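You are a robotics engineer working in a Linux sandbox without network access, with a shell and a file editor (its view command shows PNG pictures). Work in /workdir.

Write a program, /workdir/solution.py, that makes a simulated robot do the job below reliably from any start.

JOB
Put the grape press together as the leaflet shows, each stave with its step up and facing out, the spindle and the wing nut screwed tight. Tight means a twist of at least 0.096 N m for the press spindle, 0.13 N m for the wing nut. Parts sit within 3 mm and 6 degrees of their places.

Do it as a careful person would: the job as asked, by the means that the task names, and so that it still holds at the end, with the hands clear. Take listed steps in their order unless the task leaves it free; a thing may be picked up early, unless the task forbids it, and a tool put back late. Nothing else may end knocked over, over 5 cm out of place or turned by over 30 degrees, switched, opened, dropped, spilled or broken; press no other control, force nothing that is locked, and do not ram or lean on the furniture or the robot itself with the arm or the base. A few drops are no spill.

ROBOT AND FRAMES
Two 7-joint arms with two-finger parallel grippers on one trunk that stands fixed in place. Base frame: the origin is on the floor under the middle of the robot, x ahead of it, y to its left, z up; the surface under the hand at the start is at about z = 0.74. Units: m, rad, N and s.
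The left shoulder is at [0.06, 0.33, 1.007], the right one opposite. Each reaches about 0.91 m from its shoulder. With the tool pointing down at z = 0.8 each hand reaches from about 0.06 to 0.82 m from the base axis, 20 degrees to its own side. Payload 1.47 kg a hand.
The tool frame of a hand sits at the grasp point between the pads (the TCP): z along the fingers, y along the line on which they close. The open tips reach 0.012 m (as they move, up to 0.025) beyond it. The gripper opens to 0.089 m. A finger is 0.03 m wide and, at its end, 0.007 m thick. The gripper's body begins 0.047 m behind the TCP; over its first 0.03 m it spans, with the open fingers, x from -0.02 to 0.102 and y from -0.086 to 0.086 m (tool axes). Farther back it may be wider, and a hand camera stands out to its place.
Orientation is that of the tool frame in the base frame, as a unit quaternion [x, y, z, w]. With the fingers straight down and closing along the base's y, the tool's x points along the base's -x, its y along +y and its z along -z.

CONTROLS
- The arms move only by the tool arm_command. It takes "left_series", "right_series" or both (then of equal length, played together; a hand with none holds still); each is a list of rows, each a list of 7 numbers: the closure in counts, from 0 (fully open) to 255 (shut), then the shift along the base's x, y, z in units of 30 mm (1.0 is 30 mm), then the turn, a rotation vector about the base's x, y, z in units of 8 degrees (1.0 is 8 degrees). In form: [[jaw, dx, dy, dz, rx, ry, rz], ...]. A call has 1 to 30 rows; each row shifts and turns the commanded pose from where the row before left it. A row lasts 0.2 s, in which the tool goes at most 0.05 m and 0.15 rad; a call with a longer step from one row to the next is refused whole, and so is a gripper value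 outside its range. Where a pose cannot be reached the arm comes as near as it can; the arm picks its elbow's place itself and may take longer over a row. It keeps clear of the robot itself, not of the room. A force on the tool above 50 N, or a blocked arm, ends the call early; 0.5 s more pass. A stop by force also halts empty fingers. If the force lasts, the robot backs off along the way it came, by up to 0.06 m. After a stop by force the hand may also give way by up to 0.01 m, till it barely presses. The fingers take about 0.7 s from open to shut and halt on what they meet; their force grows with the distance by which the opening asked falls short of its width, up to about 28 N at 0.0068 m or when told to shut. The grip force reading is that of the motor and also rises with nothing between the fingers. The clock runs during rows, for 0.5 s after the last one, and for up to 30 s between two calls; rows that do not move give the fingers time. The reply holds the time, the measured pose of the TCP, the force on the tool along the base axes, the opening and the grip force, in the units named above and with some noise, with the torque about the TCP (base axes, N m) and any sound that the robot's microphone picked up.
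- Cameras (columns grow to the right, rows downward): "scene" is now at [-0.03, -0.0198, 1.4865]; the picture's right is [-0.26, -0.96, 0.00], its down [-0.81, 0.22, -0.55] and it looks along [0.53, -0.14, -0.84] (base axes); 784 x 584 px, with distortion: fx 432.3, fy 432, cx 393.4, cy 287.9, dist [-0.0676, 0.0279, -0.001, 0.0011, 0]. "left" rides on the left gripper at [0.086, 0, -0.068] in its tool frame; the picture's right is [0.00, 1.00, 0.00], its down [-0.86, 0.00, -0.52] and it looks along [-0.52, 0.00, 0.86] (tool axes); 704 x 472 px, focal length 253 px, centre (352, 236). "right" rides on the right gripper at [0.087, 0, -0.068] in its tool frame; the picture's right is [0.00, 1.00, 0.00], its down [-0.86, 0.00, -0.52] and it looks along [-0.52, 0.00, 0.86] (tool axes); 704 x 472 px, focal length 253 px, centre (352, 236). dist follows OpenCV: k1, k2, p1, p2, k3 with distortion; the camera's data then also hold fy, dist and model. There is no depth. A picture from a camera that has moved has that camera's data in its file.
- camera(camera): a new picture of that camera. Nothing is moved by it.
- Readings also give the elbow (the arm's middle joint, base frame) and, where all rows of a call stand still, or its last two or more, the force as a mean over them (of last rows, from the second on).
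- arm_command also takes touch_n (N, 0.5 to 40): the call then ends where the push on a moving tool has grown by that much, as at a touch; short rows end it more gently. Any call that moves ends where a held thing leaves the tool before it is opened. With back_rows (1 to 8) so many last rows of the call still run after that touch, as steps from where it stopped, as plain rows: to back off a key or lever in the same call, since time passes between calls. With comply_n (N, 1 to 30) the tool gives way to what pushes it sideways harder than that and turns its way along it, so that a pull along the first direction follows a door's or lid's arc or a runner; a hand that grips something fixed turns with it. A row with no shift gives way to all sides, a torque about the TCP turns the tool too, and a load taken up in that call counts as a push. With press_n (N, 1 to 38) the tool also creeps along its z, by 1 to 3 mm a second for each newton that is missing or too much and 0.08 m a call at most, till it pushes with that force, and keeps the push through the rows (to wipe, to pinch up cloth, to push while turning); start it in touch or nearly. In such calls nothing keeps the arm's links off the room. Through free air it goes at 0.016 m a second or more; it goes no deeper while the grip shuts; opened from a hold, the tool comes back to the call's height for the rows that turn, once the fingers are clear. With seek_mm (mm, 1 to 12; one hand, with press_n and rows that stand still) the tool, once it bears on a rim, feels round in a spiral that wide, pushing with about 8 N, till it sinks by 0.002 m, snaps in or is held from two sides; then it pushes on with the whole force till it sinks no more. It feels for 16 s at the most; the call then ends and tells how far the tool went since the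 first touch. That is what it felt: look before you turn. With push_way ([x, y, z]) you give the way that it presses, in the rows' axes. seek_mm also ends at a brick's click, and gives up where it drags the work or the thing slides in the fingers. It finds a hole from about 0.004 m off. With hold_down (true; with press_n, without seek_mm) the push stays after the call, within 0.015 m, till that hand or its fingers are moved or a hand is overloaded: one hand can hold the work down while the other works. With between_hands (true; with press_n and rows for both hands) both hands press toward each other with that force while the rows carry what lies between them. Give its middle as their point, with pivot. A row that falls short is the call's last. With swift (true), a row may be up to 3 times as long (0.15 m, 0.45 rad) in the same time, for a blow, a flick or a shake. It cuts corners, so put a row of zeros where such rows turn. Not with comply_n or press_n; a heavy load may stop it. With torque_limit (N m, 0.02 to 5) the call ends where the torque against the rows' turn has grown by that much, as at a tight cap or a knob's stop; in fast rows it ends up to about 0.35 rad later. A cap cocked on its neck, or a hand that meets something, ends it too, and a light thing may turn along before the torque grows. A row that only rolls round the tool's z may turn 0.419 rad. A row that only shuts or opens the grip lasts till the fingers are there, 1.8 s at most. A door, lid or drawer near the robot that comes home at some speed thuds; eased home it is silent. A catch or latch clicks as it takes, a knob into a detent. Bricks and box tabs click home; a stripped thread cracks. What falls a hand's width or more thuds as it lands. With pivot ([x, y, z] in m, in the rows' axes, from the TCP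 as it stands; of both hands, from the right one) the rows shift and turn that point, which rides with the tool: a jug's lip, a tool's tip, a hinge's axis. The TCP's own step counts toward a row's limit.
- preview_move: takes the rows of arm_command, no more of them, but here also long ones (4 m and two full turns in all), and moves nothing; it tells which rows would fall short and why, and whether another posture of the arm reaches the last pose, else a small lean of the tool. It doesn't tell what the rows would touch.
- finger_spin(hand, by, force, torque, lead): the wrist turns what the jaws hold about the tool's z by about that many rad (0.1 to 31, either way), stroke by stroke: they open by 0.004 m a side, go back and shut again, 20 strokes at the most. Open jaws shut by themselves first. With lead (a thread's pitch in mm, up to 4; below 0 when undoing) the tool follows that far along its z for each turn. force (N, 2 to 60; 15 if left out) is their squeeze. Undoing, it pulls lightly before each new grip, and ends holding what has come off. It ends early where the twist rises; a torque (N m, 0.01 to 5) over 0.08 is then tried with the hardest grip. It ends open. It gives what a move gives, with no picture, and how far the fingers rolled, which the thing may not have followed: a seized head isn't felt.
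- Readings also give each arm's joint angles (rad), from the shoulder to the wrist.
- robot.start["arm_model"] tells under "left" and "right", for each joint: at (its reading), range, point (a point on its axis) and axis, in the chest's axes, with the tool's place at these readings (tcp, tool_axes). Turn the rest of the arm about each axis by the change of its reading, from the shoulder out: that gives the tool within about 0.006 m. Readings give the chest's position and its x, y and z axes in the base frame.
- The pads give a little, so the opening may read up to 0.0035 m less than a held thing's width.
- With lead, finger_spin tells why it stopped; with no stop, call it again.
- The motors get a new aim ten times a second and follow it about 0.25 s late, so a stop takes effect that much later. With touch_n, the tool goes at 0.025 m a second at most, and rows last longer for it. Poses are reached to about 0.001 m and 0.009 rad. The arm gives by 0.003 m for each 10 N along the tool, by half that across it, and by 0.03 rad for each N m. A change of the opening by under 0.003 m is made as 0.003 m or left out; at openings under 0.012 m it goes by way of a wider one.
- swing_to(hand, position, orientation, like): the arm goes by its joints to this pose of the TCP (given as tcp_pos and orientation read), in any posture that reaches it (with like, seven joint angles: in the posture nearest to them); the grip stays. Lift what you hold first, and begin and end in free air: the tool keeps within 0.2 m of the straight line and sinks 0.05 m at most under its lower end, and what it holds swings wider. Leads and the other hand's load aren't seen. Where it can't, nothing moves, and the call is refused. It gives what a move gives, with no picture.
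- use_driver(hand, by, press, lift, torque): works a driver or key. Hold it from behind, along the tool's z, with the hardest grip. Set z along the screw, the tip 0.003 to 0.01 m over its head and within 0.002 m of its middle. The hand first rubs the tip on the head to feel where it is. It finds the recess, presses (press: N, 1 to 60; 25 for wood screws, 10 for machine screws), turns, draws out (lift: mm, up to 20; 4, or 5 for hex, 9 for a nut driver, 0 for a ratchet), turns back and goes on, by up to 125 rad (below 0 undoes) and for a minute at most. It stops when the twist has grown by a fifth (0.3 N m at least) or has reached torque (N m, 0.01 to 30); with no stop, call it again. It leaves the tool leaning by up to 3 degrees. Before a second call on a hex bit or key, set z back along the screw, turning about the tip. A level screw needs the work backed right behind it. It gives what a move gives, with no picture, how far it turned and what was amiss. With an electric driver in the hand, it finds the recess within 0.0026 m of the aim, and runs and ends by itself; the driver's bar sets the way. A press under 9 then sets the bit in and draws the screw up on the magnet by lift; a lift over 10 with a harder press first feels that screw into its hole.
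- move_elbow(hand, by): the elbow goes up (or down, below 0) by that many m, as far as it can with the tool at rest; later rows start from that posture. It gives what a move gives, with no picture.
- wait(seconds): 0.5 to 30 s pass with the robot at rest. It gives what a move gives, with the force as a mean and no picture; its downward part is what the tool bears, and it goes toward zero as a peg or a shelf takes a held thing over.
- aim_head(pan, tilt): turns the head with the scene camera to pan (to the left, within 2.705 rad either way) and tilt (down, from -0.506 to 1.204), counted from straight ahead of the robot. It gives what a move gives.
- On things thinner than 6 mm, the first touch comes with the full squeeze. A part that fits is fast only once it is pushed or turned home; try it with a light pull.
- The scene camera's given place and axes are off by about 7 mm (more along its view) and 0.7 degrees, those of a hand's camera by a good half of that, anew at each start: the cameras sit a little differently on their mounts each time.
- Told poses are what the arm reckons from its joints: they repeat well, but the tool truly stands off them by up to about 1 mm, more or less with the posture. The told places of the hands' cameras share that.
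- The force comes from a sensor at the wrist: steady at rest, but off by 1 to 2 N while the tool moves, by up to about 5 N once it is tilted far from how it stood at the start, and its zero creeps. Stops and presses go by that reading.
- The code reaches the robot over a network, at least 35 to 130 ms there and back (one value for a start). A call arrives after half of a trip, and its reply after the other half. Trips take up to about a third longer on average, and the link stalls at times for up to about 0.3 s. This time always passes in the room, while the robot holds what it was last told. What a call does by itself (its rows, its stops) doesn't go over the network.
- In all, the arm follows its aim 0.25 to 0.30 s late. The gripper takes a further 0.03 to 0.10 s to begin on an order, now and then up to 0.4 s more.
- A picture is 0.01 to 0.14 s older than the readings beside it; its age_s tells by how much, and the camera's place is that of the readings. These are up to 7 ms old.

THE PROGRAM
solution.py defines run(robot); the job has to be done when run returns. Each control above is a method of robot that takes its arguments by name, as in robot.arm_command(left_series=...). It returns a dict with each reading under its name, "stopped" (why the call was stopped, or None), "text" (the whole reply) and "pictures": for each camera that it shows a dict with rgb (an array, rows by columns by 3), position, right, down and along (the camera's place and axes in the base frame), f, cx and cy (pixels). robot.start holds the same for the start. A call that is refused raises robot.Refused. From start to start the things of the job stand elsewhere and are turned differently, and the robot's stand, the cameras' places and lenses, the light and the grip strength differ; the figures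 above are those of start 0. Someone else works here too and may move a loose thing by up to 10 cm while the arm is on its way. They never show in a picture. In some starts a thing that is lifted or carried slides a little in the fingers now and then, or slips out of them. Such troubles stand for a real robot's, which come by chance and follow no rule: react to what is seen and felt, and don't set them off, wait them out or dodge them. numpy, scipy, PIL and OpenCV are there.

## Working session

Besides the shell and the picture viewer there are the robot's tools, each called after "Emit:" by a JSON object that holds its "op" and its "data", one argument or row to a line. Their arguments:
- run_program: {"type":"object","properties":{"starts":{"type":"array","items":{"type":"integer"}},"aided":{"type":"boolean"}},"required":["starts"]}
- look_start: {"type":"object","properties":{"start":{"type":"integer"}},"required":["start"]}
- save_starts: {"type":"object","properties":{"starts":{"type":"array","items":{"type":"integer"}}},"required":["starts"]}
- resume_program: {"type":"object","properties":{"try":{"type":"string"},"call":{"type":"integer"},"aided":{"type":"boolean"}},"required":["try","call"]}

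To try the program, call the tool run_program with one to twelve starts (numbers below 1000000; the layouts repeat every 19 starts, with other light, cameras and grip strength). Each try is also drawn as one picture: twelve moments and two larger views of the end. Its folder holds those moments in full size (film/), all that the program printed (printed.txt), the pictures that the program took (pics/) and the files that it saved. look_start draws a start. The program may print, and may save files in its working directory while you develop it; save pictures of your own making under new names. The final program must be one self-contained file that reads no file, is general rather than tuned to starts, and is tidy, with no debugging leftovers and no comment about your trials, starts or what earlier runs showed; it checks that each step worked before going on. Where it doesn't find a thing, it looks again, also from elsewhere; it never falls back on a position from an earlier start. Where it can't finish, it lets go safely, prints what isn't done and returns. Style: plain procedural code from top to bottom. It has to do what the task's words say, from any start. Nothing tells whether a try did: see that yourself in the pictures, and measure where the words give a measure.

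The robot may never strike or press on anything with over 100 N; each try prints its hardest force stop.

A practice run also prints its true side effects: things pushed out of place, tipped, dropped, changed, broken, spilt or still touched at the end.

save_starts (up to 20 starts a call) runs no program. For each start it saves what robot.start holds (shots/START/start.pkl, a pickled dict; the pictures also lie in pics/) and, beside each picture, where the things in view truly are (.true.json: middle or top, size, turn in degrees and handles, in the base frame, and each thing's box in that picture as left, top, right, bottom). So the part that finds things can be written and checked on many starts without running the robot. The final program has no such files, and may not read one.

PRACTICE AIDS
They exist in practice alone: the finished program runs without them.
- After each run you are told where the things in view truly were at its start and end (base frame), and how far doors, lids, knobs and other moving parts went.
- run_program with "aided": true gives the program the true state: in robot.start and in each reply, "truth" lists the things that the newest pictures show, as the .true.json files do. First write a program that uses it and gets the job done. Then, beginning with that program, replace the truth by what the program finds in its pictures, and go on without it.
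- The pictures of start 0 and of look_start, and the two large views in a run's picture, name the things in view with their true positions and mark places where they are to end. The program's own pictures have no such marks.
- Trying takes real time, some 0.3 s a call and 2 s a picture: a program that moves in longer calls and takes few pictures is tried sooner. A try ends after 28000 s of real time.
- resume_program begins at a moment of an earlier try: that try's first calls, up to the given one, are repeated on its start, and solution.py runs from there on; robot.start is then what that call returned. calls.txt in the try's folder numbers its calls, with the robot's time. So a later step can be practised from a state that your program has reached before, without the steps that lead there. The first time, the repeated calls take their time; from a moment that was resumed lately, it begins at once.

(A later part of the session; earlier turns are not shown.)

```bash
cd /workdir; cat src/10_head.py src/20_shapes.py src/30_vision.py
```

```text
"""Puts the grape press together in the order of its leaflet.

Parts are found by fitting their edges in the pictures of the hand cameras, and are set in by feel.
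Lengths are in metres and angles in degrees. A pose is a 4 x 4 matrix in the base frame; a part's own
frame lies in the middle of its underside, with z up.
"""
import cv2
import numpy as np
from scipy.spatial.transform import Rotation

robot = None
state = {}


class Trouble(Exception):
    """A step went wrong."""


def attempt(step, *arguments):
    """Runs a step. Gives what went wrong, or None."""
    try:
        step(*arguments)
    except Trouble as trouble:
        return str(trouble)
    return None


# ---------------------------------------------------------------- poses

def pose_of(place=(0, 0, 0), yaw=0.0, pitch=0.0, roll=0.0):
    pose = np.eye(4)
    pose[:3, :3] = Rotation.from_euler("ZYX", [yaw, pitch, roll], degrees=True).as_matrix()
    pose[:3, 3] = place
    return pose


def nudge(step):
    """The pose for a shift and a rotation vector, six numbers in all."""
    pose = pose_of(step[:3])
    pose[:3, :3] = Rotation.from_rotvec(step[3:]).as_matrix()
    return pose


def shifted(pose, x=0.0, y=0.0, z=0.0):
    return pose_of((x, y, z)) @ pose


def aim(place, facing, lean=0.0):
    """A tool pose with the fingers down and the camera toward facing; with lean the fingers point that way too."""
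    return pose_of(place, facing, -lean) @ np.diag([1, -1, -1, 1])


def carry(pose, points):
    return np.asarray(points, float) @ pose[:3, :3].T + pose[:3, 3]


def inverse(pose):
    return np.linalg.inv(pose)


def yaw_of(pose):
    return np.degrees(np.arctan2(pose[1, 0], pose[0, 0]))


def tilt_of(pose):
    return np.degrees(np.arccos(min(1.0, abs(pose[2, 2]))))


def wrap(angle, period=360.0):
    return (angle + period / 2) % period - period / 2


def heading(angle):
    return np.array([np.cos(np.radians(angle)), np.sin(np.radians(angle)), 0.0])


def apart(a, b):
    """The level distance between two poses."""
    return np.linalg.norm(a[:2, 3] - b[:2, 3])


# ---------------------------------------------------------------- shapes of the parts

def polygon(apothem, sides=0, x=0.0, y=0.0, turn=0.0):
    """Corners of a regular polygon with a side facing along x; without a number of sides, of a circle."""
    sides = sides or max(12, int(apothem * 3000))
    angles = (np.arange(sides) + 0.5) * 2 * np.pi / sides + np.radians(turn)
    return np.c_[np.cos(angles), np.sin(angles)] * apothem / np.cos(np.pi / sides) + [x, y]


def rectangle(x0, x1, y0, y1, turn=0.0):
    return np.array([[x0, y0], [x1, y0], [x1, y1], [x0, y1]]) @ pose_of(yaw=turn)[:2, :2].T


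def line(a, b):
    """Samples of a straight edge: rows of a point and the direction there."""
    a, b = np.array(a, float), np.array(b, float)
    length = np.linalg.norm(b - a)
    count = max(1, int(length / 0.002))
    along = (np.arange(count)[:, None] + 1) / (count + 1)
    return np.c_[a + along * (b - a), np.tile((b - a) / length, (count, 1))]


def outline(corners, z):
    return np.vstack([line([*a, z], [*b, z]) for a, b in zip(corners, np.roll(corners, -1, axis=0))])


def ring(radius, z, sides=0, **where):
    return outline(polygon(radius, sides, **where), z)


def prism(corners, z0, z1):
    """A convex solid: rows of an outward normal and its offset."""
    sides = np.roll(corners, -1, axis=0) - corners
    normals = np.c_[sides[:, 1], -sides[:, 0]] / np.linalg.norm(sides, axis=1)[:, None]
    walls = np.c_[normals, np.zeros(len(corners)), (normals * corners).sum(1)]
    return np.vstack([walls, [0, 0, 1, z1], [0, 0, -1, -z0]])


def cylinder(radius, z0, z1):
    return prism(polygon(radius, 16), z0, z1)


def moved(pose, edges):
    return np.c_[carry(pose, edges[:, :3]), edges[:, 3:] @ pose[:3, :3].T]


def moved_solids(pose, solids):
    result = []
    for solid in solids:
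        normals = solid[:, :3] @ pose[:3, :3].T
        result.append(np.c_[normals, solid[:, 3] + normals @ pose[:3, 3]])
    return result


def shape(name, edges, solids=(), yaws=(0,), **facts):
    """A part: its edges, a thinned set of them for searching, the solids that can hide them, and its turns."""
    thinned = [edge[np.linspace(0, len(edge) - 1, min(len(edge), 28)).astype(int)] for edge in edges]
    return dict(name=name, edges=np.vstack(edges), sparse=np.vstack(thinned), solids=list(solids), yaws=list(yaws),
                groups=edges, **facts)


def joined(name, members):
    """One shape of several parts, each with its pose."""
    return shape(name, [moved(pose, part["edges"]) for part, pose in members],
                 [solid for part, pose in members for solid in moved_solids(pose, part["solids"])])


def pinch(x, z, facing, lean=0.0, turn=0.0):
    """A grip, as the pose of the point between the fingertips in the part's frame."""
    return pose_of(yaw=turn) @ aim((x, 0, z), facing, lean)


# A part's bulk is the room that it takes. Its width is the opening of the jaws that hold it by one of its grips.
ROUND = range(0, 360, 15)

BASE = shape(
    "press base",
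    [ring(0.11185, 0.056), ring(0.10705, 0.056), ring(0.0138, 0.056), ring(0.0063, 0.056),
     ring(0.0024, 0.0695, y=0.0892), ring(0.0024, 0.0695, y=-0.0892)],
    bulk=cylinder(0.115, 0, 0.07))

DISC = shape(
    "drain disc",
    [ring(0.0618, 0.0027), ring(0.0204, 0.0155), ring(0.0152, 0.0155)],
    [cylinder(0.0204, 0, 0.0155), cylinder(0.0618, 0, 0.0027)],
    bulk=cylinder(0.062, 0, 0.016), width=0.0407, grips=[pinch(0, 0.0048, facing) for facing in ROUND])

POCKET_HOOP = shape(
    "pocket hoop",
    [ring(0.0845, 0.022, 12), ring(0.0643, 0.022, 12),
     np.vstack([outline(rectangle(0.0675, 0.0805, -0.0145, 0.0145, turn), 0.022) for turn in range(0, 360, 30)]),
     np.vstack([line([x, side * 0.086, 0.022], [x, side * 0.101, 0.022])
                for x in (-0.0105, -0.0045, 0.0045, 0.0105) for side in (-1, 1)])],
    [prism(rectangle(0.0643, 0.0845, -0.021, 0.021, turn), 0, 0.022) for turn in range(0, 360, 30)],
    yaws=range(-90, 90, 5), bulk=cylinder(0.09, 0, 0.022), width=0.02,
    grips=[pinch(0.0744, 0.004, facing, turn=turn) for turn in (0, 30, 150, 180, 210, 330) for facing in (90, -90)])

STAVE_BODY, STAVE_TENON = rectangle(-0.00555, 0.00555, -0.01366, 0.01366), rectangle(-0.0056, 0.0009, -0.0116, 0.0116)
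STAVE = shape(
    "stave",
    [outline(STAVE_TENON, 0.105), outline(STAVE_BODY, 0.0868), outline(STAVE_BODY, 0),
     np.vstack([line([*corner, 0], [*corner, 0.085]) for corner in STAVE_BODY]),
     np.vstack([line([*corner, 0.087], [*corner, 0.104]) for corner in STAVE_TENON])],
    [prism(STAVE_BODY, 0, 0.0868), prism(STAVE_TENON, 0.08, 0.105)],
    bulk=prism(STAVE_BODY, 0, 0.105), width=0.0118,
    grips=[pinch(0, 0.065, facing, lean) for facing in (90, -90) for lean in (0, 8, -8)])

TOP_HOOP = shape(
    "top hoop",
    [ring(0.0802, 0.020), ring(0.0772, 0.020), ring(0.0802, 0.0025), ring(0.077, 0.0018)],
    [prism(rectangle(0.0775, 0.0805, -0.008, 0.008, turn), 0, 0.020) for turn in range(0, 360, 10)],
    bulk=cylinder(0.081, 0, 0.02), width=0.004,
    grips=[pinch(0.0785, 0.009, facing, turn=turn) for turn in ROUND for facing in (90, -90)])

SPINDLE = shape(
    "spindle",
    [ring(0.00605, 0.1403), ring(0.006, 0)] + [line([0, y, 0.012], [0, y, 0.135]) for y in (0.008, -0.008)],
    [cylinder(0.0078, 0.010, 0.139), cylinder(0.006, 0, 0.010)],
    bulk=cylinder(0.008, 0, 0.1403), width=0.016, grips=[pinch(0, 0.076, facing) for facing in ROUND])

STAND = shape(
    "spindle's stand",
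    [ring(0.026, 0.0465, 4), ring(0.0088, 0.0465), ring(0.00605, 0.1473)],
    [cylinder(0.008, 0, 0.145)], yaws=range(-45, 45, 6), bulk=cylinder(0.035, 0, 0.148))

EMPTY_STAND = shape("empty stand", [ring(0.026, 0.0465, 4)], bulk=cylinder(0.035, 0, 0.047))

PLATE = shape(
    "pressing plate",
    [ring(0.063, 0.014), ring(0.019, 0.056), ring(0.0088, 0.056)],
    [cylinder(0.019, 0, 0.056), cylinder(0.063, 0, 0.014)],
    bulk=cylinder(0.063, 0, 0.056), width=0.036, grips=[pinch(0, 0.038, facing) for facing in ROUND])

BLOCK = shape(
    "block",
    [ring(0.025, 0.0283), ring(0.0093, 0.0283), ring(0.025, 0.0)], [cylinder(0.025, 0, 0.0283)],
    bulk=cylinder(0.025, 0, 0.0283), width=0.05,
    grips=[pinch(0, 0.014, facing, lean) for facing in ROUND for lean in (22, 32)])

NUT = shape(
    "wing nut",
    [ring(0.01417, 0.0252), ring(0.0088, 0.0252), ring(0.0208, 0.0023),
     np.vstack([line([end * x0, y, z0], [end * x1, y, z1]) for end in (1, -1) for y in (0.0037, -0.0037)
                for x0, z0, x1, z1 in ((0.016, 0.0264, 0.027, 0.0376), (0.027, 0.0376, 0.037, 0.0364))])],
    [cylinder(0.0142, 0, 0.0252)] + [prism(rectangle(x0, 0.038, -0.0037, 0.0037, turn), 0.008, z1)
                                     for x0, z1 in ((0.014, 0.026), (0.024, 0.032)) for turn in (0, 180)],
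    yaws=range(-90, 90, 10), bulk=cylinder(0.04, 0, 0.038), width=0.0278,
    grips=[pinch(0, 0.008, facing) for facing in (-22.5, 157.5)])

SLOTS = [pose_of((x, y, 0.0054)) for x in (0.03, -0.03) for y in np.arange(-2.5, 3) * 0.05]


def rack_with(slots):
    """The rack with staves in these slots."""
    rails = [rectangle(0.0129, 0.0471, -0.1502, 0.1502, turn) for turn in (0, 180)]
    edges = [outline(rail, 0.0258) for rail in rails]
    edges += [np.vstack([moved(SLOTS[slot], outline(corners, z)) for slot in slots[half::2]])
              for corners, z in ((STAVE_TENON, 0.105), (STAVE_BODY, 0.0868)) for half in range(min(2, len(slots)))]
    solids = [solid for slot in slots for solid in moved_solids(SLOTS[slot], STAVE["solids"])]
    return shape("stave rack", edges, solids + [prism(rail, 0, 0.0258) for rail in rails], yaws=range(90, 270, 2),
                 bulk=prism(rectangle(-0.048, 0.048, -0.151, 0.151), 0, 0.111 if slots else 0.026))

# ---------------------------------------------------------------- seeing

def tip_depth(width):
    """How far the fingertips reach beyond the TCP at this opening."""
    return np.sqrt(0.055 ** 2 - (width / 2 - 0.009) ** 2) - 0.030


def finger_solids(width):
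    tip, half = tip_depth(width), width / 2
    solids = [prism(rectangle(-0.03, 0.04, -0.1, 0.1), -0.1, -0.045)]
    for turn in (0, 180):
        solids.append(prism(rectangle(-0.018, 0.018, half - 0.0005, half + 0.011, turn), -0.06, tip + 0.002))
        solids.append(prism(rectangle(-0.020, 0.020, half - 0.0005, half + 0.020, turn), -0.06, tip - 0.014))
        solids.append(prism(rectangle(-0.022, 0.022, half - 0.0005, 0.1, turn), -0.06, tip - 0.040))
    return solids


def told_camera(picture):
    pose = pose_of(picture["position"])
    pose[:3, :3] = Rotation.from_matrix(np.c_[picture["right"], picture["down"], picture["along"]]).as_matrix()
    return pose


def make_view(hand, picture, width):
    image = 255 * (np.asarray(picture["rgb"], np.float32) / 255) ** 0.7
    told = told_camera(picture)
    tool = told @ inverse(state[hand]["camera"])
    return dict(hand=hand, image=cv2.GaussianBlur(image, (0, 0), 0.6), told=told, tool=tool,
                f=picture["f"], centre=np.array([picture["cx"] - 0.5, picture["cy"] - 0.5]),
                solids=moved_solids(tool, finger_solids(width)))


def camera_of(view):
    return view["told"] @ nudge(state[view["hand"]]["mount"])


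def project(view, points):
    local = carry(inverse(camera_of(view)), points)
    return local[..., :2] / np.maximum(local[..., 2:], 0.005) * view["f"] + view["centre"]


def project_edges(view, points, directions):
    """Pixels of edge samples, and the edges' unit normals in the picture."""
    pixels = project(view, points)
    along = project(view, points + directions * 1e-4) - pixels
    return pixels, along[..., ::-1] * [1, -1] / (np.linalg.norm(along, axis=-1, keepdims=True) + 1e-9)


def in_picture(view, pixels):
    return ((pixels > 5) & (pixels < np.array(view["image"].shape[1::-1]) - 6)).all(-1)


def hidden(view, points, solids):
    """Which points have one of the solids between them and the camera."""
    rays = camera_of(view)[:3, 3] - points
    result = np.zeros(len(points), bool)
    for solid in solids:
        slope = rays @ solid[:, :3].T + 1e-12
        crossing = (solid[:, 3] - 0.0004 - points @ solid[:, :3].T) / slope
        enter = np.where(slope < 0, crossing, 0).max(1)
        leave = np.where(slope > 0, crossing, 1).min(1)
        result |= enter < leave
    return result


def edge_field(view):
    """Per pixel, the direction of the edge as a doubled angle, with a length near 1 on any clear edge."""
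    if "field" not in view:
        gx, gy = (cv2.Sobel(view["image"], cv2.CV_32F, *order) / 8 for order in ((1, 0), (0, 1)))
        xx, yy, xy = (gx * gx).sum(2), (gy * gy).sum(2), (gx * gy).sum(2)
        scale = (xx + yy + cv2.GaussianBlur(xx + yy, (0, 0), 2)) / 2 + 25
        view["field"] = cv2.GaussianBlur(np.dstack([(xx - yy) / scale, 2 * xy / scale]), (0, 0), 0.8)
    return view["field"]


def edge_scores(view, part, pose, places, solids=()):
    """How well the picture agrees with the edges of the part, turned as in pose, at each of the places."""
    edges = moved(pose, part["sparse"])
    edges = edges[~hidden(view, edges[:, :3], [*moved_solids(pose, part["solids"]), *solids])]
    to_camera, scores = inverse(camera_of(view)), []
    x, y, z, dx, dy, dz = moved(to_camera, edges).T.astype(np.float32)
    shifts = ((places - pose[:3, 3]) @ to_camera[:3, :3].T).astype(np.float32)
    f, cx, cy = np.float32([view["f"], *view["centre"]])
    for shift in np.array_split(shifts, len(places) // 300 + 1):
        depth = np.maximum(z + shift[:, 2:], 0.005)
        u, v = (x + shift[:, :1]) / depth, (y + shift[:, 1:2]) / depth
        du, dv = dx - u * dz, dy - v * dz
        seen = cv2.remap(edge_field(view), u * f + cx, v * f + cy, cv2.INTER_LINEAR)
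        agreement = seen[..., 0] * (dv * dv - du * du) - seen[..., 1] * 2 * du * dv
        scores.append((agreement / (du * du + dv * dv + 1e-9)).sum(1) / max(10, len(edges)))
    return np.concatenate(scores)


def agreement(view, part, pose, solids=()):
    return edge_scores(view, part, pose, pose[None, :3, 3], solids)[0]


def grid(centre, span, step, heights=(0.0,)):
    xs = np.arange(-round(span / step), round(span / step) + 1) * step
    return np.stack(np.meshgrid(xs, xs, heights), -1).reshape(-1, 3) + centre


def search(view, part, poses, places, solids=()):
    """For each of the places, the best score among the turns of these poses, and which pose gave it."""
    scores = np.array([edge_scores(view, part, pose, places, solids) for pose in poses])
    return scores.max(0), scores.argmax(0)


def best_near(view, part, pose, span, heights=(0.0,), turns=(0.0,), solids=()):
    """The pose that agrees best with the picture, up to span from the given one."""
    poses, places = [pose @ pose_of(yaw=turn) for turn in turns], grid(pose[:3, 3], span, 0.001, heights)
    scores, which = search(view, part, poses, places, solids)
    return shifted(poses[which[scores.argmax()]], *(places[scores.argmax()] - pose[:3, 3]))


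def match(view, part, pose, reach, solids=()):
    """Pairs the part's visible edge samples with edges of the picture up to reach pixels away."""
    edges = moved(pose, part["edges"])
    pixels, normals = project_edges(view, edges[:, :3], edges[:, 3:])
    blocking = [*view["solids"], *moved_solids(pose, part["solids"]), *solids]
    visible = in_picture(view, pixels) & ~hidden(view, edges[:, :3], blocking)
    points, pixels, normals = part["edges"][visible, :3], pixels[visible], normals[visible]
    if not len(points):
        return dict(view=view, points=points, pixels=pixels, normals=normals, visible=0, close=0)
    steps = np.arange(-reach - 0.5, reach + 0.51, 0.25)
    probes = (pixels[:, None] + normals[:, None] * steps[:, None]).astype(np.float32)
    colours = cv2.remap(view["image"], probes[..., 0], probes[..., 1], cv2.INTER_CUBIC)
    contrast, steps = np.linalg.norm(colours[:, 4:] - colours[:, :-4], axis=2), steps[2:-2]
    before, here, after = contrast[:, :-2], contrast[:, 1:-1], contrast[:, 2:]
    worth = np.sqrt(here) * (here >= before) * (here > after) * (here > 5) * np.exp(-0.5 * (steps[1:-1] / reach) ** 2)
    best = np.arange(len(points)), worth.argmax(1)
    a, b, c = before[best], here[best], after[best]
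    offsets = steps[1:-1][best[1]] + 0.125 * (a - c) / np.minimum(a - 2 * b + c, -1e-6)
    found = worth[best] > 0
    return dict(view=view, points=points[found], pixels=(pixels + normals * offsets[:, None])[found],
                normals=normals[found], visible=len(points), close=int((found & (abs(offsets) < 0.8)).sum()))


def solve(matches, start, change, slack, tolerance, tune=False):
    """Refines the change of a pose, and with tune the camera's mount, to bring the edges onto their matches."""
    arm = state[matches[0]["view"]["hand"]]
    weight = 1 / np.r_[slack, MOUNT_SLACK if tune else [1e-9] * 6] ** 2
    for _ in range(5):
        pose = start @ nudge(change)
        normal, gradient = np.diag(weight), weight * np.r_[change, arm["mount"] * tune]
        for found in matches:
            view, points, normals = found["view"], found["points"], found["normals"]
            to_camera = inverse(camera_of(view)) @ pose
            local = carry(to_camera, points)
            flat = local[:, :2] / local[:, 2:]
            error = ((flat * view["f"] + view["centre"] - found["pixels"]) * normals).sum(1)
            pull = np.c_[normals, -(normals * flat).sum(1)] * view["f"] / local[:, 2:]
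            own = pull @ to_camera[:3, :3]
            rows = np.c_[own, np.cross(points, own), -pull, -np.cross(local, pull)]
            trust = 1 / (1 + (error / tolerance) ** 2) / 0.6 ** 2
            normal += rows.T @ (rows * trust[:, None])
            gradient += rows.T @ (error * trust)
        step = -np.linalg.solve(normal, gradient)
        change = change + step[:6]
        if tune:
            arm["mount"] = arm["mount"] + step[6:]
    return change


def fit(views, part, start, slack, solids=(), tune=False, reaches=(3, 2, 1.5, 1.5)):
    """Fits the part to the views. Gives its pose and the share of its visible edges that were seen there."""
    change = np.zeros(6)
    for reach in reaches:
        matches = [match(view, part, start @ nudge(change), reach, solids) for view in views]
        change = solve(matches, start, change, slack, reach / 4, tune)
    pose = start @ nudge(change)
    matches = [match(view, part, pose, 1.5, solids) for view in views]
    return pose, sum(m["close"] for m in matches) / max(30, sum(m["visible"] for m in matches))


MOUNT_SLACK = [0.004] * 3 + [0.01] * 3
LYING = [0.005, 0.005, 0.0003, 1e-5, 1e-5, 0.05]
PINCHED = [0.001, 0.0005, 0.002, 0.004, 0.005, 0.01]
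SAGGING = [0.001, 0.0005, 0.002, 0.015, 0.005, 0.01]
FREE = [0.01] * 3 + [0.05] * 3
```

```bash
cd /workdir; cat src/40_motion.py src/50_find.py
```

```text
# ---------------------------------------------------------------- moving

HANDS = ("left", "right")
PARKS = dict(left=aim((0.30, 0.36, 1.10), 0), right=aim((0.30, -0.46, 1.10), 0))
FULL_OPENING = 0.0888


def call(control, **arguments):
    state["reading"] = getattr(robot, control)(**arguments)
    return state["reading"]


def reading(hand, name):
    return np.array(state["reading"][f"{hand}_{name}"])


def tool(hand):
    pose = pose_of(reading(hand, "tcp_pos"))
    pose[:3, :3] = Rotation.from_quat(reading(hand, "orientation")).as_matrix()
    return pose


def hang(hand):
    """How far the hand and its load reach below the TCP."""
    load = state[hand]["load"]
    return max(0.025, 0.005 + inverse(load["held"])[2, 3]) if load else 0.025


def check_hold(hand):
    load = state[hand]["load"]
    if load and reading(hand, "grip_width") < 0.002:
        state[hand]["load"] = None
        raise Trouble(f"the {load['part']['name']} slipped out of the fingers")


def outward(hand, pose):
    """The level vector from the shoulder to the pose."""
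    return (pose[:3, 3] - state[hand]["shoulder"]) * [1, 1, 0]


def bearing(hand, pose):
    return np.degrees(np.arctan2(*outward(hand, pose)[1::-1]))


def wrist_turn(hand, pose):
    """How far the camera is turned from the side of the hand that looks away from the shoulder."""
    x, y, _ = outward(hand, pose) @ pose[:3, :3]
    return np.degrees(np.arctan2(y, x))


def stretch(hand, pose):
    """How far the wrist is from the shoulder."""
    wrist = carry(pose, -0.076 * heading(wrist_turn(hand, pose)) - [0, 0, 0.247])
    return np.linalg.norm(wrist - state[hand]["shoulder"])


def reaches(hand, pose):
    return abs(wrist_turn(hand, pose)) < 158 and 0.15 < stretch(hand, pose) < 0.636


def posture(hand, pose):
    """Joint angles for the pose with the elbow upright."""
    model = state[hand]["model"]
    first, last = model["axis"][0][2], -np.dot(model["axis"][6], model["tool_axes"][2])
    joints = np.radians([first * bearing(hand, pose), 0, 0, 110, 0, 75, last * wrist_turn(hand, pose)])
    for _ in range(15):
        link, points, axes = state["chest"], [], []
        for at, point, axis, joint in zip(model["at"], np.array(model["point"]), np.array(model["axis"]), joints):
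            points.append(carry(link, point))
            axes.append(link[:3, :3] @ axis)
            link = link @ nudge(np.r_[point, axis * (joint - at)]) @ pose_of(-point)
        tcp = carry(link, model["tcp"])
        turn = Rotation.from_matrix(pose[:3, :3] @ np.array(model["tool_axes"]) @ link[:3, :3].T).as_rotvec()
        slopes = np.c_[np.cross(axes, tcp - points), axes].T * [1, 1, 0, 1, 1, 1, 1]
        step = slopes.T @ np.linalg.solve(slopes @ slopes.T + 1e-4 * np.eye(6), np.r_[pose[:3, 3] - tcp, turn])
        joints = joints + step / max(1, abs(step).max() / 0.4)
    return np.clip(joints, -3.05, 3.05)


def swing(hand, pose, halvings=2):
    """Moves the arm by its joints. Where there is no direct way, it goes by a pose halfway, or else straight."""
    try:
        reply = call("swing_to", hand=hand, position=pose[:3, 3].tolist(), like=posture(hand, pose).tolist(),
                     orientation=Rotation.from_matrix(pose[:3, :3]).as_quat().tolist())
    except robot.Refused:
        if halvings:
            middle = (state[hand]["aim"] + pose) / 2
            facing = bearing(hand, middle) + (wrist_turn(hand, state[hand]["aim"]) + wrist_turn(hand, pose)) / 2
            swing(hand, aloft(hand, aim(middle[:3, 3], facing)), halvings - 1)
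            swing(hand, pose, halvings - 1)
        elif not move(hand, pose) or abs(tool(hand) - pose).max() > 0.03:
            raise Trouble(f"the {hand} arm can't get to {pose[:3, 3].round(2)}")
        return
    state[hand].update(aim=tool(hand) if reply["stopped"] else pose, settled=False)
    check_hold(hand)
    if reply["stopped"]:
        raise Trouble(f"the {hand} arm was stopped on its way")


def play(hand, rows, **options):
    """Runs rows of a shift and a rotation vector, then rests. Tells whether they ran to their end."""
    series = [[state[hand]["jaw"], *np.divide(row[:3], 0.03).tolist(), *(np.degrees(row[3:]) / 8).tolist()]
              for row in [*rows, np.zeros(6), np.zeros(6)]]
    reply = call("arm_command", **{f"{hand}_series": series}, **options)
    start, total = state[hand]["aim"], np.sum([np.zeros(6), *rows], axis=0)
    if reply["stopped"] and total[:3].any():
        total *= np.clip((tool(hand) - start)[:3, 3] @ total[:3] / (total[:3] @ total[:3]), 0, 1)
    commanded = pose_of(start[:3, 3]) @ nudge(total) @ shifted(start, *-start[:3, 3])
    if "now the measured one" in reply["text"] or abs(commanded - tool(hand)).max() > 0.03:
        commanded = tool(hand)
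    state[hand].update(aim=commanded, settled=True)
    check_hold(hand)
    return not reply["stopped"]


def move(hand, goal, step=0.03, **options):
    """Moves the tool along a straight line. Tells whether it got there without being stopped."""
    start = state[hand]["aim"]
    change = np.r_[(goal - start)[:3, 3], Rotation.from_matrix(goal[:3, :3] @ start[:3, :3].T).as_rotvec()]
    count = min(28, int(max(np.linalg.norm(change[:3]) / step, np.linalg.norm(change[3:]) / 0.12)) + 1)
    return play(hand, [change / count] * count, **options)


def rise(hand, height, **options):
    return move(hand, shifted(state[hand]["aim"], z=height), **options)


def sink(hand, level, **options):
    return rise(hand, level - state[hand]["aim"][2, 3], **options)


def set_jaws(hand, width):
    state[hand]["jaw"] = int(np.clip(round(255 * (1 - width / FULL_OPENING)), 0, 255))
    play(hand, [np.zeros(6)])


def eased(hand, pose):
    """The pose, leant about the lowest point of the hand and its load as far as it takes to reach it."""
    pivot = pose[:3, 3] - [0, 0, hang(hand)]
    for lean in range(0, 46, 3):
        turn = np.radians(lean) * heading(bearing(hand, pose) - 90)
        leant = nudge(np.r_[pivot, turn]) @ shifted(pose, *-pivot)
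        if reaches(hand, leant):
            return leant
    return pose


def aloft(hand, pose):
    """The pose, raised so that the hand and its load pass over everything."""
    ceiling = max([0.89] + [thing["pose"][2, 3] + thing["part"]["bulk"][-2, 3] for thing in things_about()])
    load = state[hand]["load"]
    room = 0.06 if load and load["part"] is SPINDLE else 0.025
    return eased(hand, shifted(pose, z=max(0, ceiling + room + hang(hand) - pose[2, 3])))


def travel(hand, goal):
    """Takes the hand up, over everything and down to the goal. The other hand makes way first."""
    for other in HANDS:
        if other != hand and goal is not PARKS[hand] and apart(tool(other), PARKS[other]) > 0.01:
            travel(other, PARKS[other])
    state["last"] = hand
    start, goal = state[hand]["aim"], eased(hand, goal)
    if aloft(hand, start)[2, 3] > start[2, 3] + 0.005 and not move(hand, aloft(hand, start)):
        raise Trouble(f"the {hand} arm was stopped on its way up")
    if aloft(hand, goal)[2, 3] < goal[2, 3] + 0.005:
        swing(hand, goal)
        return
    swing(hand, aloft(hand, goal))
    if not move(hand, goal, step=0.015):
        raise Trouble(f"the {hand} arm was stopped on its way down")


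def look(hand):
    if not state[hand]["settled"]:
        call("wait", seconds=0.6)
        state[hand]["settled"] = True
    return make_view(hand, robot.camera(camera=hand)["pictures"][hand], float(reading(hand, "grip_width")))


# ---------------------------------------------------------------- finding the parts

# Places of the TCP from which the table is surveyed, counted from the press.
OUTLOOKS = [("right", -0.14, -0.36), ("right", -0.20, 0.02), ("left", -0.14, 0.36), ("left", 0.04, 0.30),
            ("right", -0.02, -0.24), ("right", -0.24, -0.24), ("left", -0.24, 0.22), ("left", -0.04, 0.46)]

# Wrist turn, lean, roll, shift toward the shoulder and across, and height of the views that calibrate a camera.
CALIBRATION_VIEWS = [(0, 0, 0, 0, 0, 0.206), (120, 0, 0, 0.02, 0.05, 0.196), (80, 0, 0, 0.08, -0.03, 0.196),
                     (90, 0, 22, 0, 0, 0.196), (0, 30, 0, 0.08, 0, 0.186), (-80, 0, 0, 0.08, 0.03, 0.196),
                     (-90, 25, 0, 0.03, 0.06, 0.186), (-120, 0, 0, 0.02, -0.05, 0.196)]


def things_about():
    """Every thing whose place is known, loose or built in."""
    return state["loose"] + [dict(part=part, pose=state["press"] @ seat) for part, seat in state["built"]]


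def solids_about(but=None):
    return [solid for thing in things_about() if thing is not but
            for solid in moved_solids(thing["pose"], thing["part"]["solids"])]


def gaps(points, but=None):
    """How far each point is from the nearest known thing."""
    result = np.full(len(points), 1.0)
    for thing in things_about():
        if thing is not but:
            bulk = moved_solids(thing["pose"], [thing["part"]["bulk"]])[0]
            result = np.minimum(result, (points @ bulk[:, :3].T - bulk[:, 3]).max(1))
    return result


def levelled(hand, pose):
    """The pose set on the table as this arm reckons it."""
    return pose_of((*pose[:2, 3], state[hand]["table"]), yaw_of(pose))


def refit(view, part, pose, span=0.005, solids=()):
    """Fits a part that stands up to span from the pose. Gives the pose and how much of the part was seen."""
    turns = np.arange(-4, 5) if len(part["yaws"]) > 1 else [0]
    return fit([view], part, best_near(view, part, pose, span, turns=turns, solids=solids), LYING, solids)


def stands_at(view, part, pose, least):
    """The part's exact pose, if the picture agrees at least so well with a part standing here, else None."""
    pose, _ = refit(view, part, pose, 0.002, solids_about())
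    return pose if agreement(view, part, pose, view["solids"] + solids_about()) > least else None


def look_over(hand, pose, turn):
    """Looks down on a place, with the wrist at this turn."""
    facing = bearing(hand, pose) + turn
    travel(hand, aloft(hand, aim(pose[:3, 3] - 0.03 * heading(facing), facing, 10)))
    return look(hand)


def scan(view, part, centre, span, but=None):
    """Searches the table up to span round the centre for the part. Gives the sightings with their worth."""
    places = grid(levelled(view["hand"], centre)[:3, 3], span, 0.003)
    places = places[in_picture(view, project(view, places))]
    places = places[gaps(places + [0, 0, 0.001], but) > 0.01]
    sightings = []
    if len(places):
        poses = [pose_of(np.median(places, axis=0), yaw) for yaw in part["yaws"]]
        scores, which = search(view, part, poses, places)
        for _ in range(3):
            best = scores.argmax()
            scores[np.linalg.norm(places - places[best], axis=1) < 0.02] = -1
            pose, seen = refit(view, part, pose_of(places[best], part["yaws"][which[best]]), 0.004)
            score = agreement(view, part, pose)
            if seen > 0.6 and score > 0.42 and seen + score > 1.25:
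                sightings.append((seen + score, pose))
    return sorted(sightings, key=lambda sighting: -sighting[0])


def survey(parts, first):
    """Looks over the table, first with one hand, till these parts are seen clearly, and notes where they are."""
    things = [dict(part=part, worth=0.0) for part in parts]
    for hand, x, y in sorted(OUTLOOKS, key=lambda outlook: outlook[0] != first):
        doubtful = [thing for thing in things if thing["worth"] < 1.4]
        if doubtful:
            place = state["press"][:3, 3] + [x, y, 0.31]
            ahead = max(0, 0.37 - place[0])
            travel(hand, aim(place + [ahead, 0, 0], 0, 25 - 140 * ahead))
            view = look(hand)
        for thing in doubtful:
            for worth, pose in scan(view, thing["part"], view["tool"], 0.42, but=thing)[:1]:
                if not thing["worth"]:
                    state["loose"].append(thing)
                if worth > thing["worth"]:
                    thing.update(worth=worth, pose=pose)


def find(part):
    """The note on a loose thing. Where there is none, the table is searched again."""
    if not any(thing["part"] is part for thing in state["loose"]):
        survey([part], state["last"])
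    for thing in state["loose"]:
        if thing["part"] is part:
            return thing
    raise Trouble(f"the {part['name']} wasn't found")


def forget(thing):
    state["loose"] = [other for other in state["loose"] if other is not thing]


def find_base():
    """The rough place of the press base, from a camera that isn't calibrated yet."""
    for x, y in ((0.42, -0.10), (0.42, -0.30), (0.44, 0.05), (0.55, -0.15)):
        travel("right", aim((x, y, 1.06), 0, 25))
        view = look("right")
        places = grid((x + 0.1, y, 0.74), 0.35, 0.003, (-0.008, 0, 0.008))
        places = places[in_picture(view, project(view, places))]
        place = places[search(view, BASE, [pose_of(np.median(places, axis=0))], places)[0].argmax()]
        pose, seen = fit([view], BASE, pose_of(place), FREE)
        if seen > 0.55:
            return pose_of((*pose[:2, 3], 0.74))
    raise Trouble("the press base wasn't found")


def calibrate(hand):
    """Finds how the hand's camera sits on its mount, and the press's exact place, from views of the base."""
    press, views, matches = state["press"], [], []
    way, excess = bearing(hand, press), max(0, np.linalg.norm(outward(hand, press)) - 0.64)
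    for turn, lean, roll, back, across, height in CALIBRATION_VIEWS:
        place = press[:3, 3] - heading(way) * (excess + back) + heading(way + 90) * across + [0, 0, height]
        travel(hand, aim(place, way + turn, lean) @ pose_of(roll=-roll))
        view = look(hand)
        pose, seen = fit([view], BASE, best_near(view, BASE, press, 0.022, np.arange(-0.012, 0.013, 0.003)), FREE)
        if seen > 0.5:
            views.append(view)
            matches.append(match(view, BASE, pose, 1.5))
    if len(views) < 6:
        return False
    slack, change = [0.02, 0.02, 0.01, 1e-5, 1e-5, 0.02], np.zeros(6)
    for tolerance in (10, 1):
        change = solve(matches, press, change, slack, tolerance, tune=True)
    pose = max((press @ nudge(change) @ pose_of(yaw=turn) for turn in np.arange(-45, 45, 0.5)),
               key=lambda turned: sum(agreement(view, BASE, turned) for view in views))
    pose, seen = fit(views, BASE, pose, slack, tune=True, reaches=(2, 1.5, 1.5))
    if seen < 0.7:
        state[hand]["mount"] = np.zeros(6)
        return False
    state["press"] = pose
    state[hand].update(press=pose, table=pose[2, 3])
    return True
```

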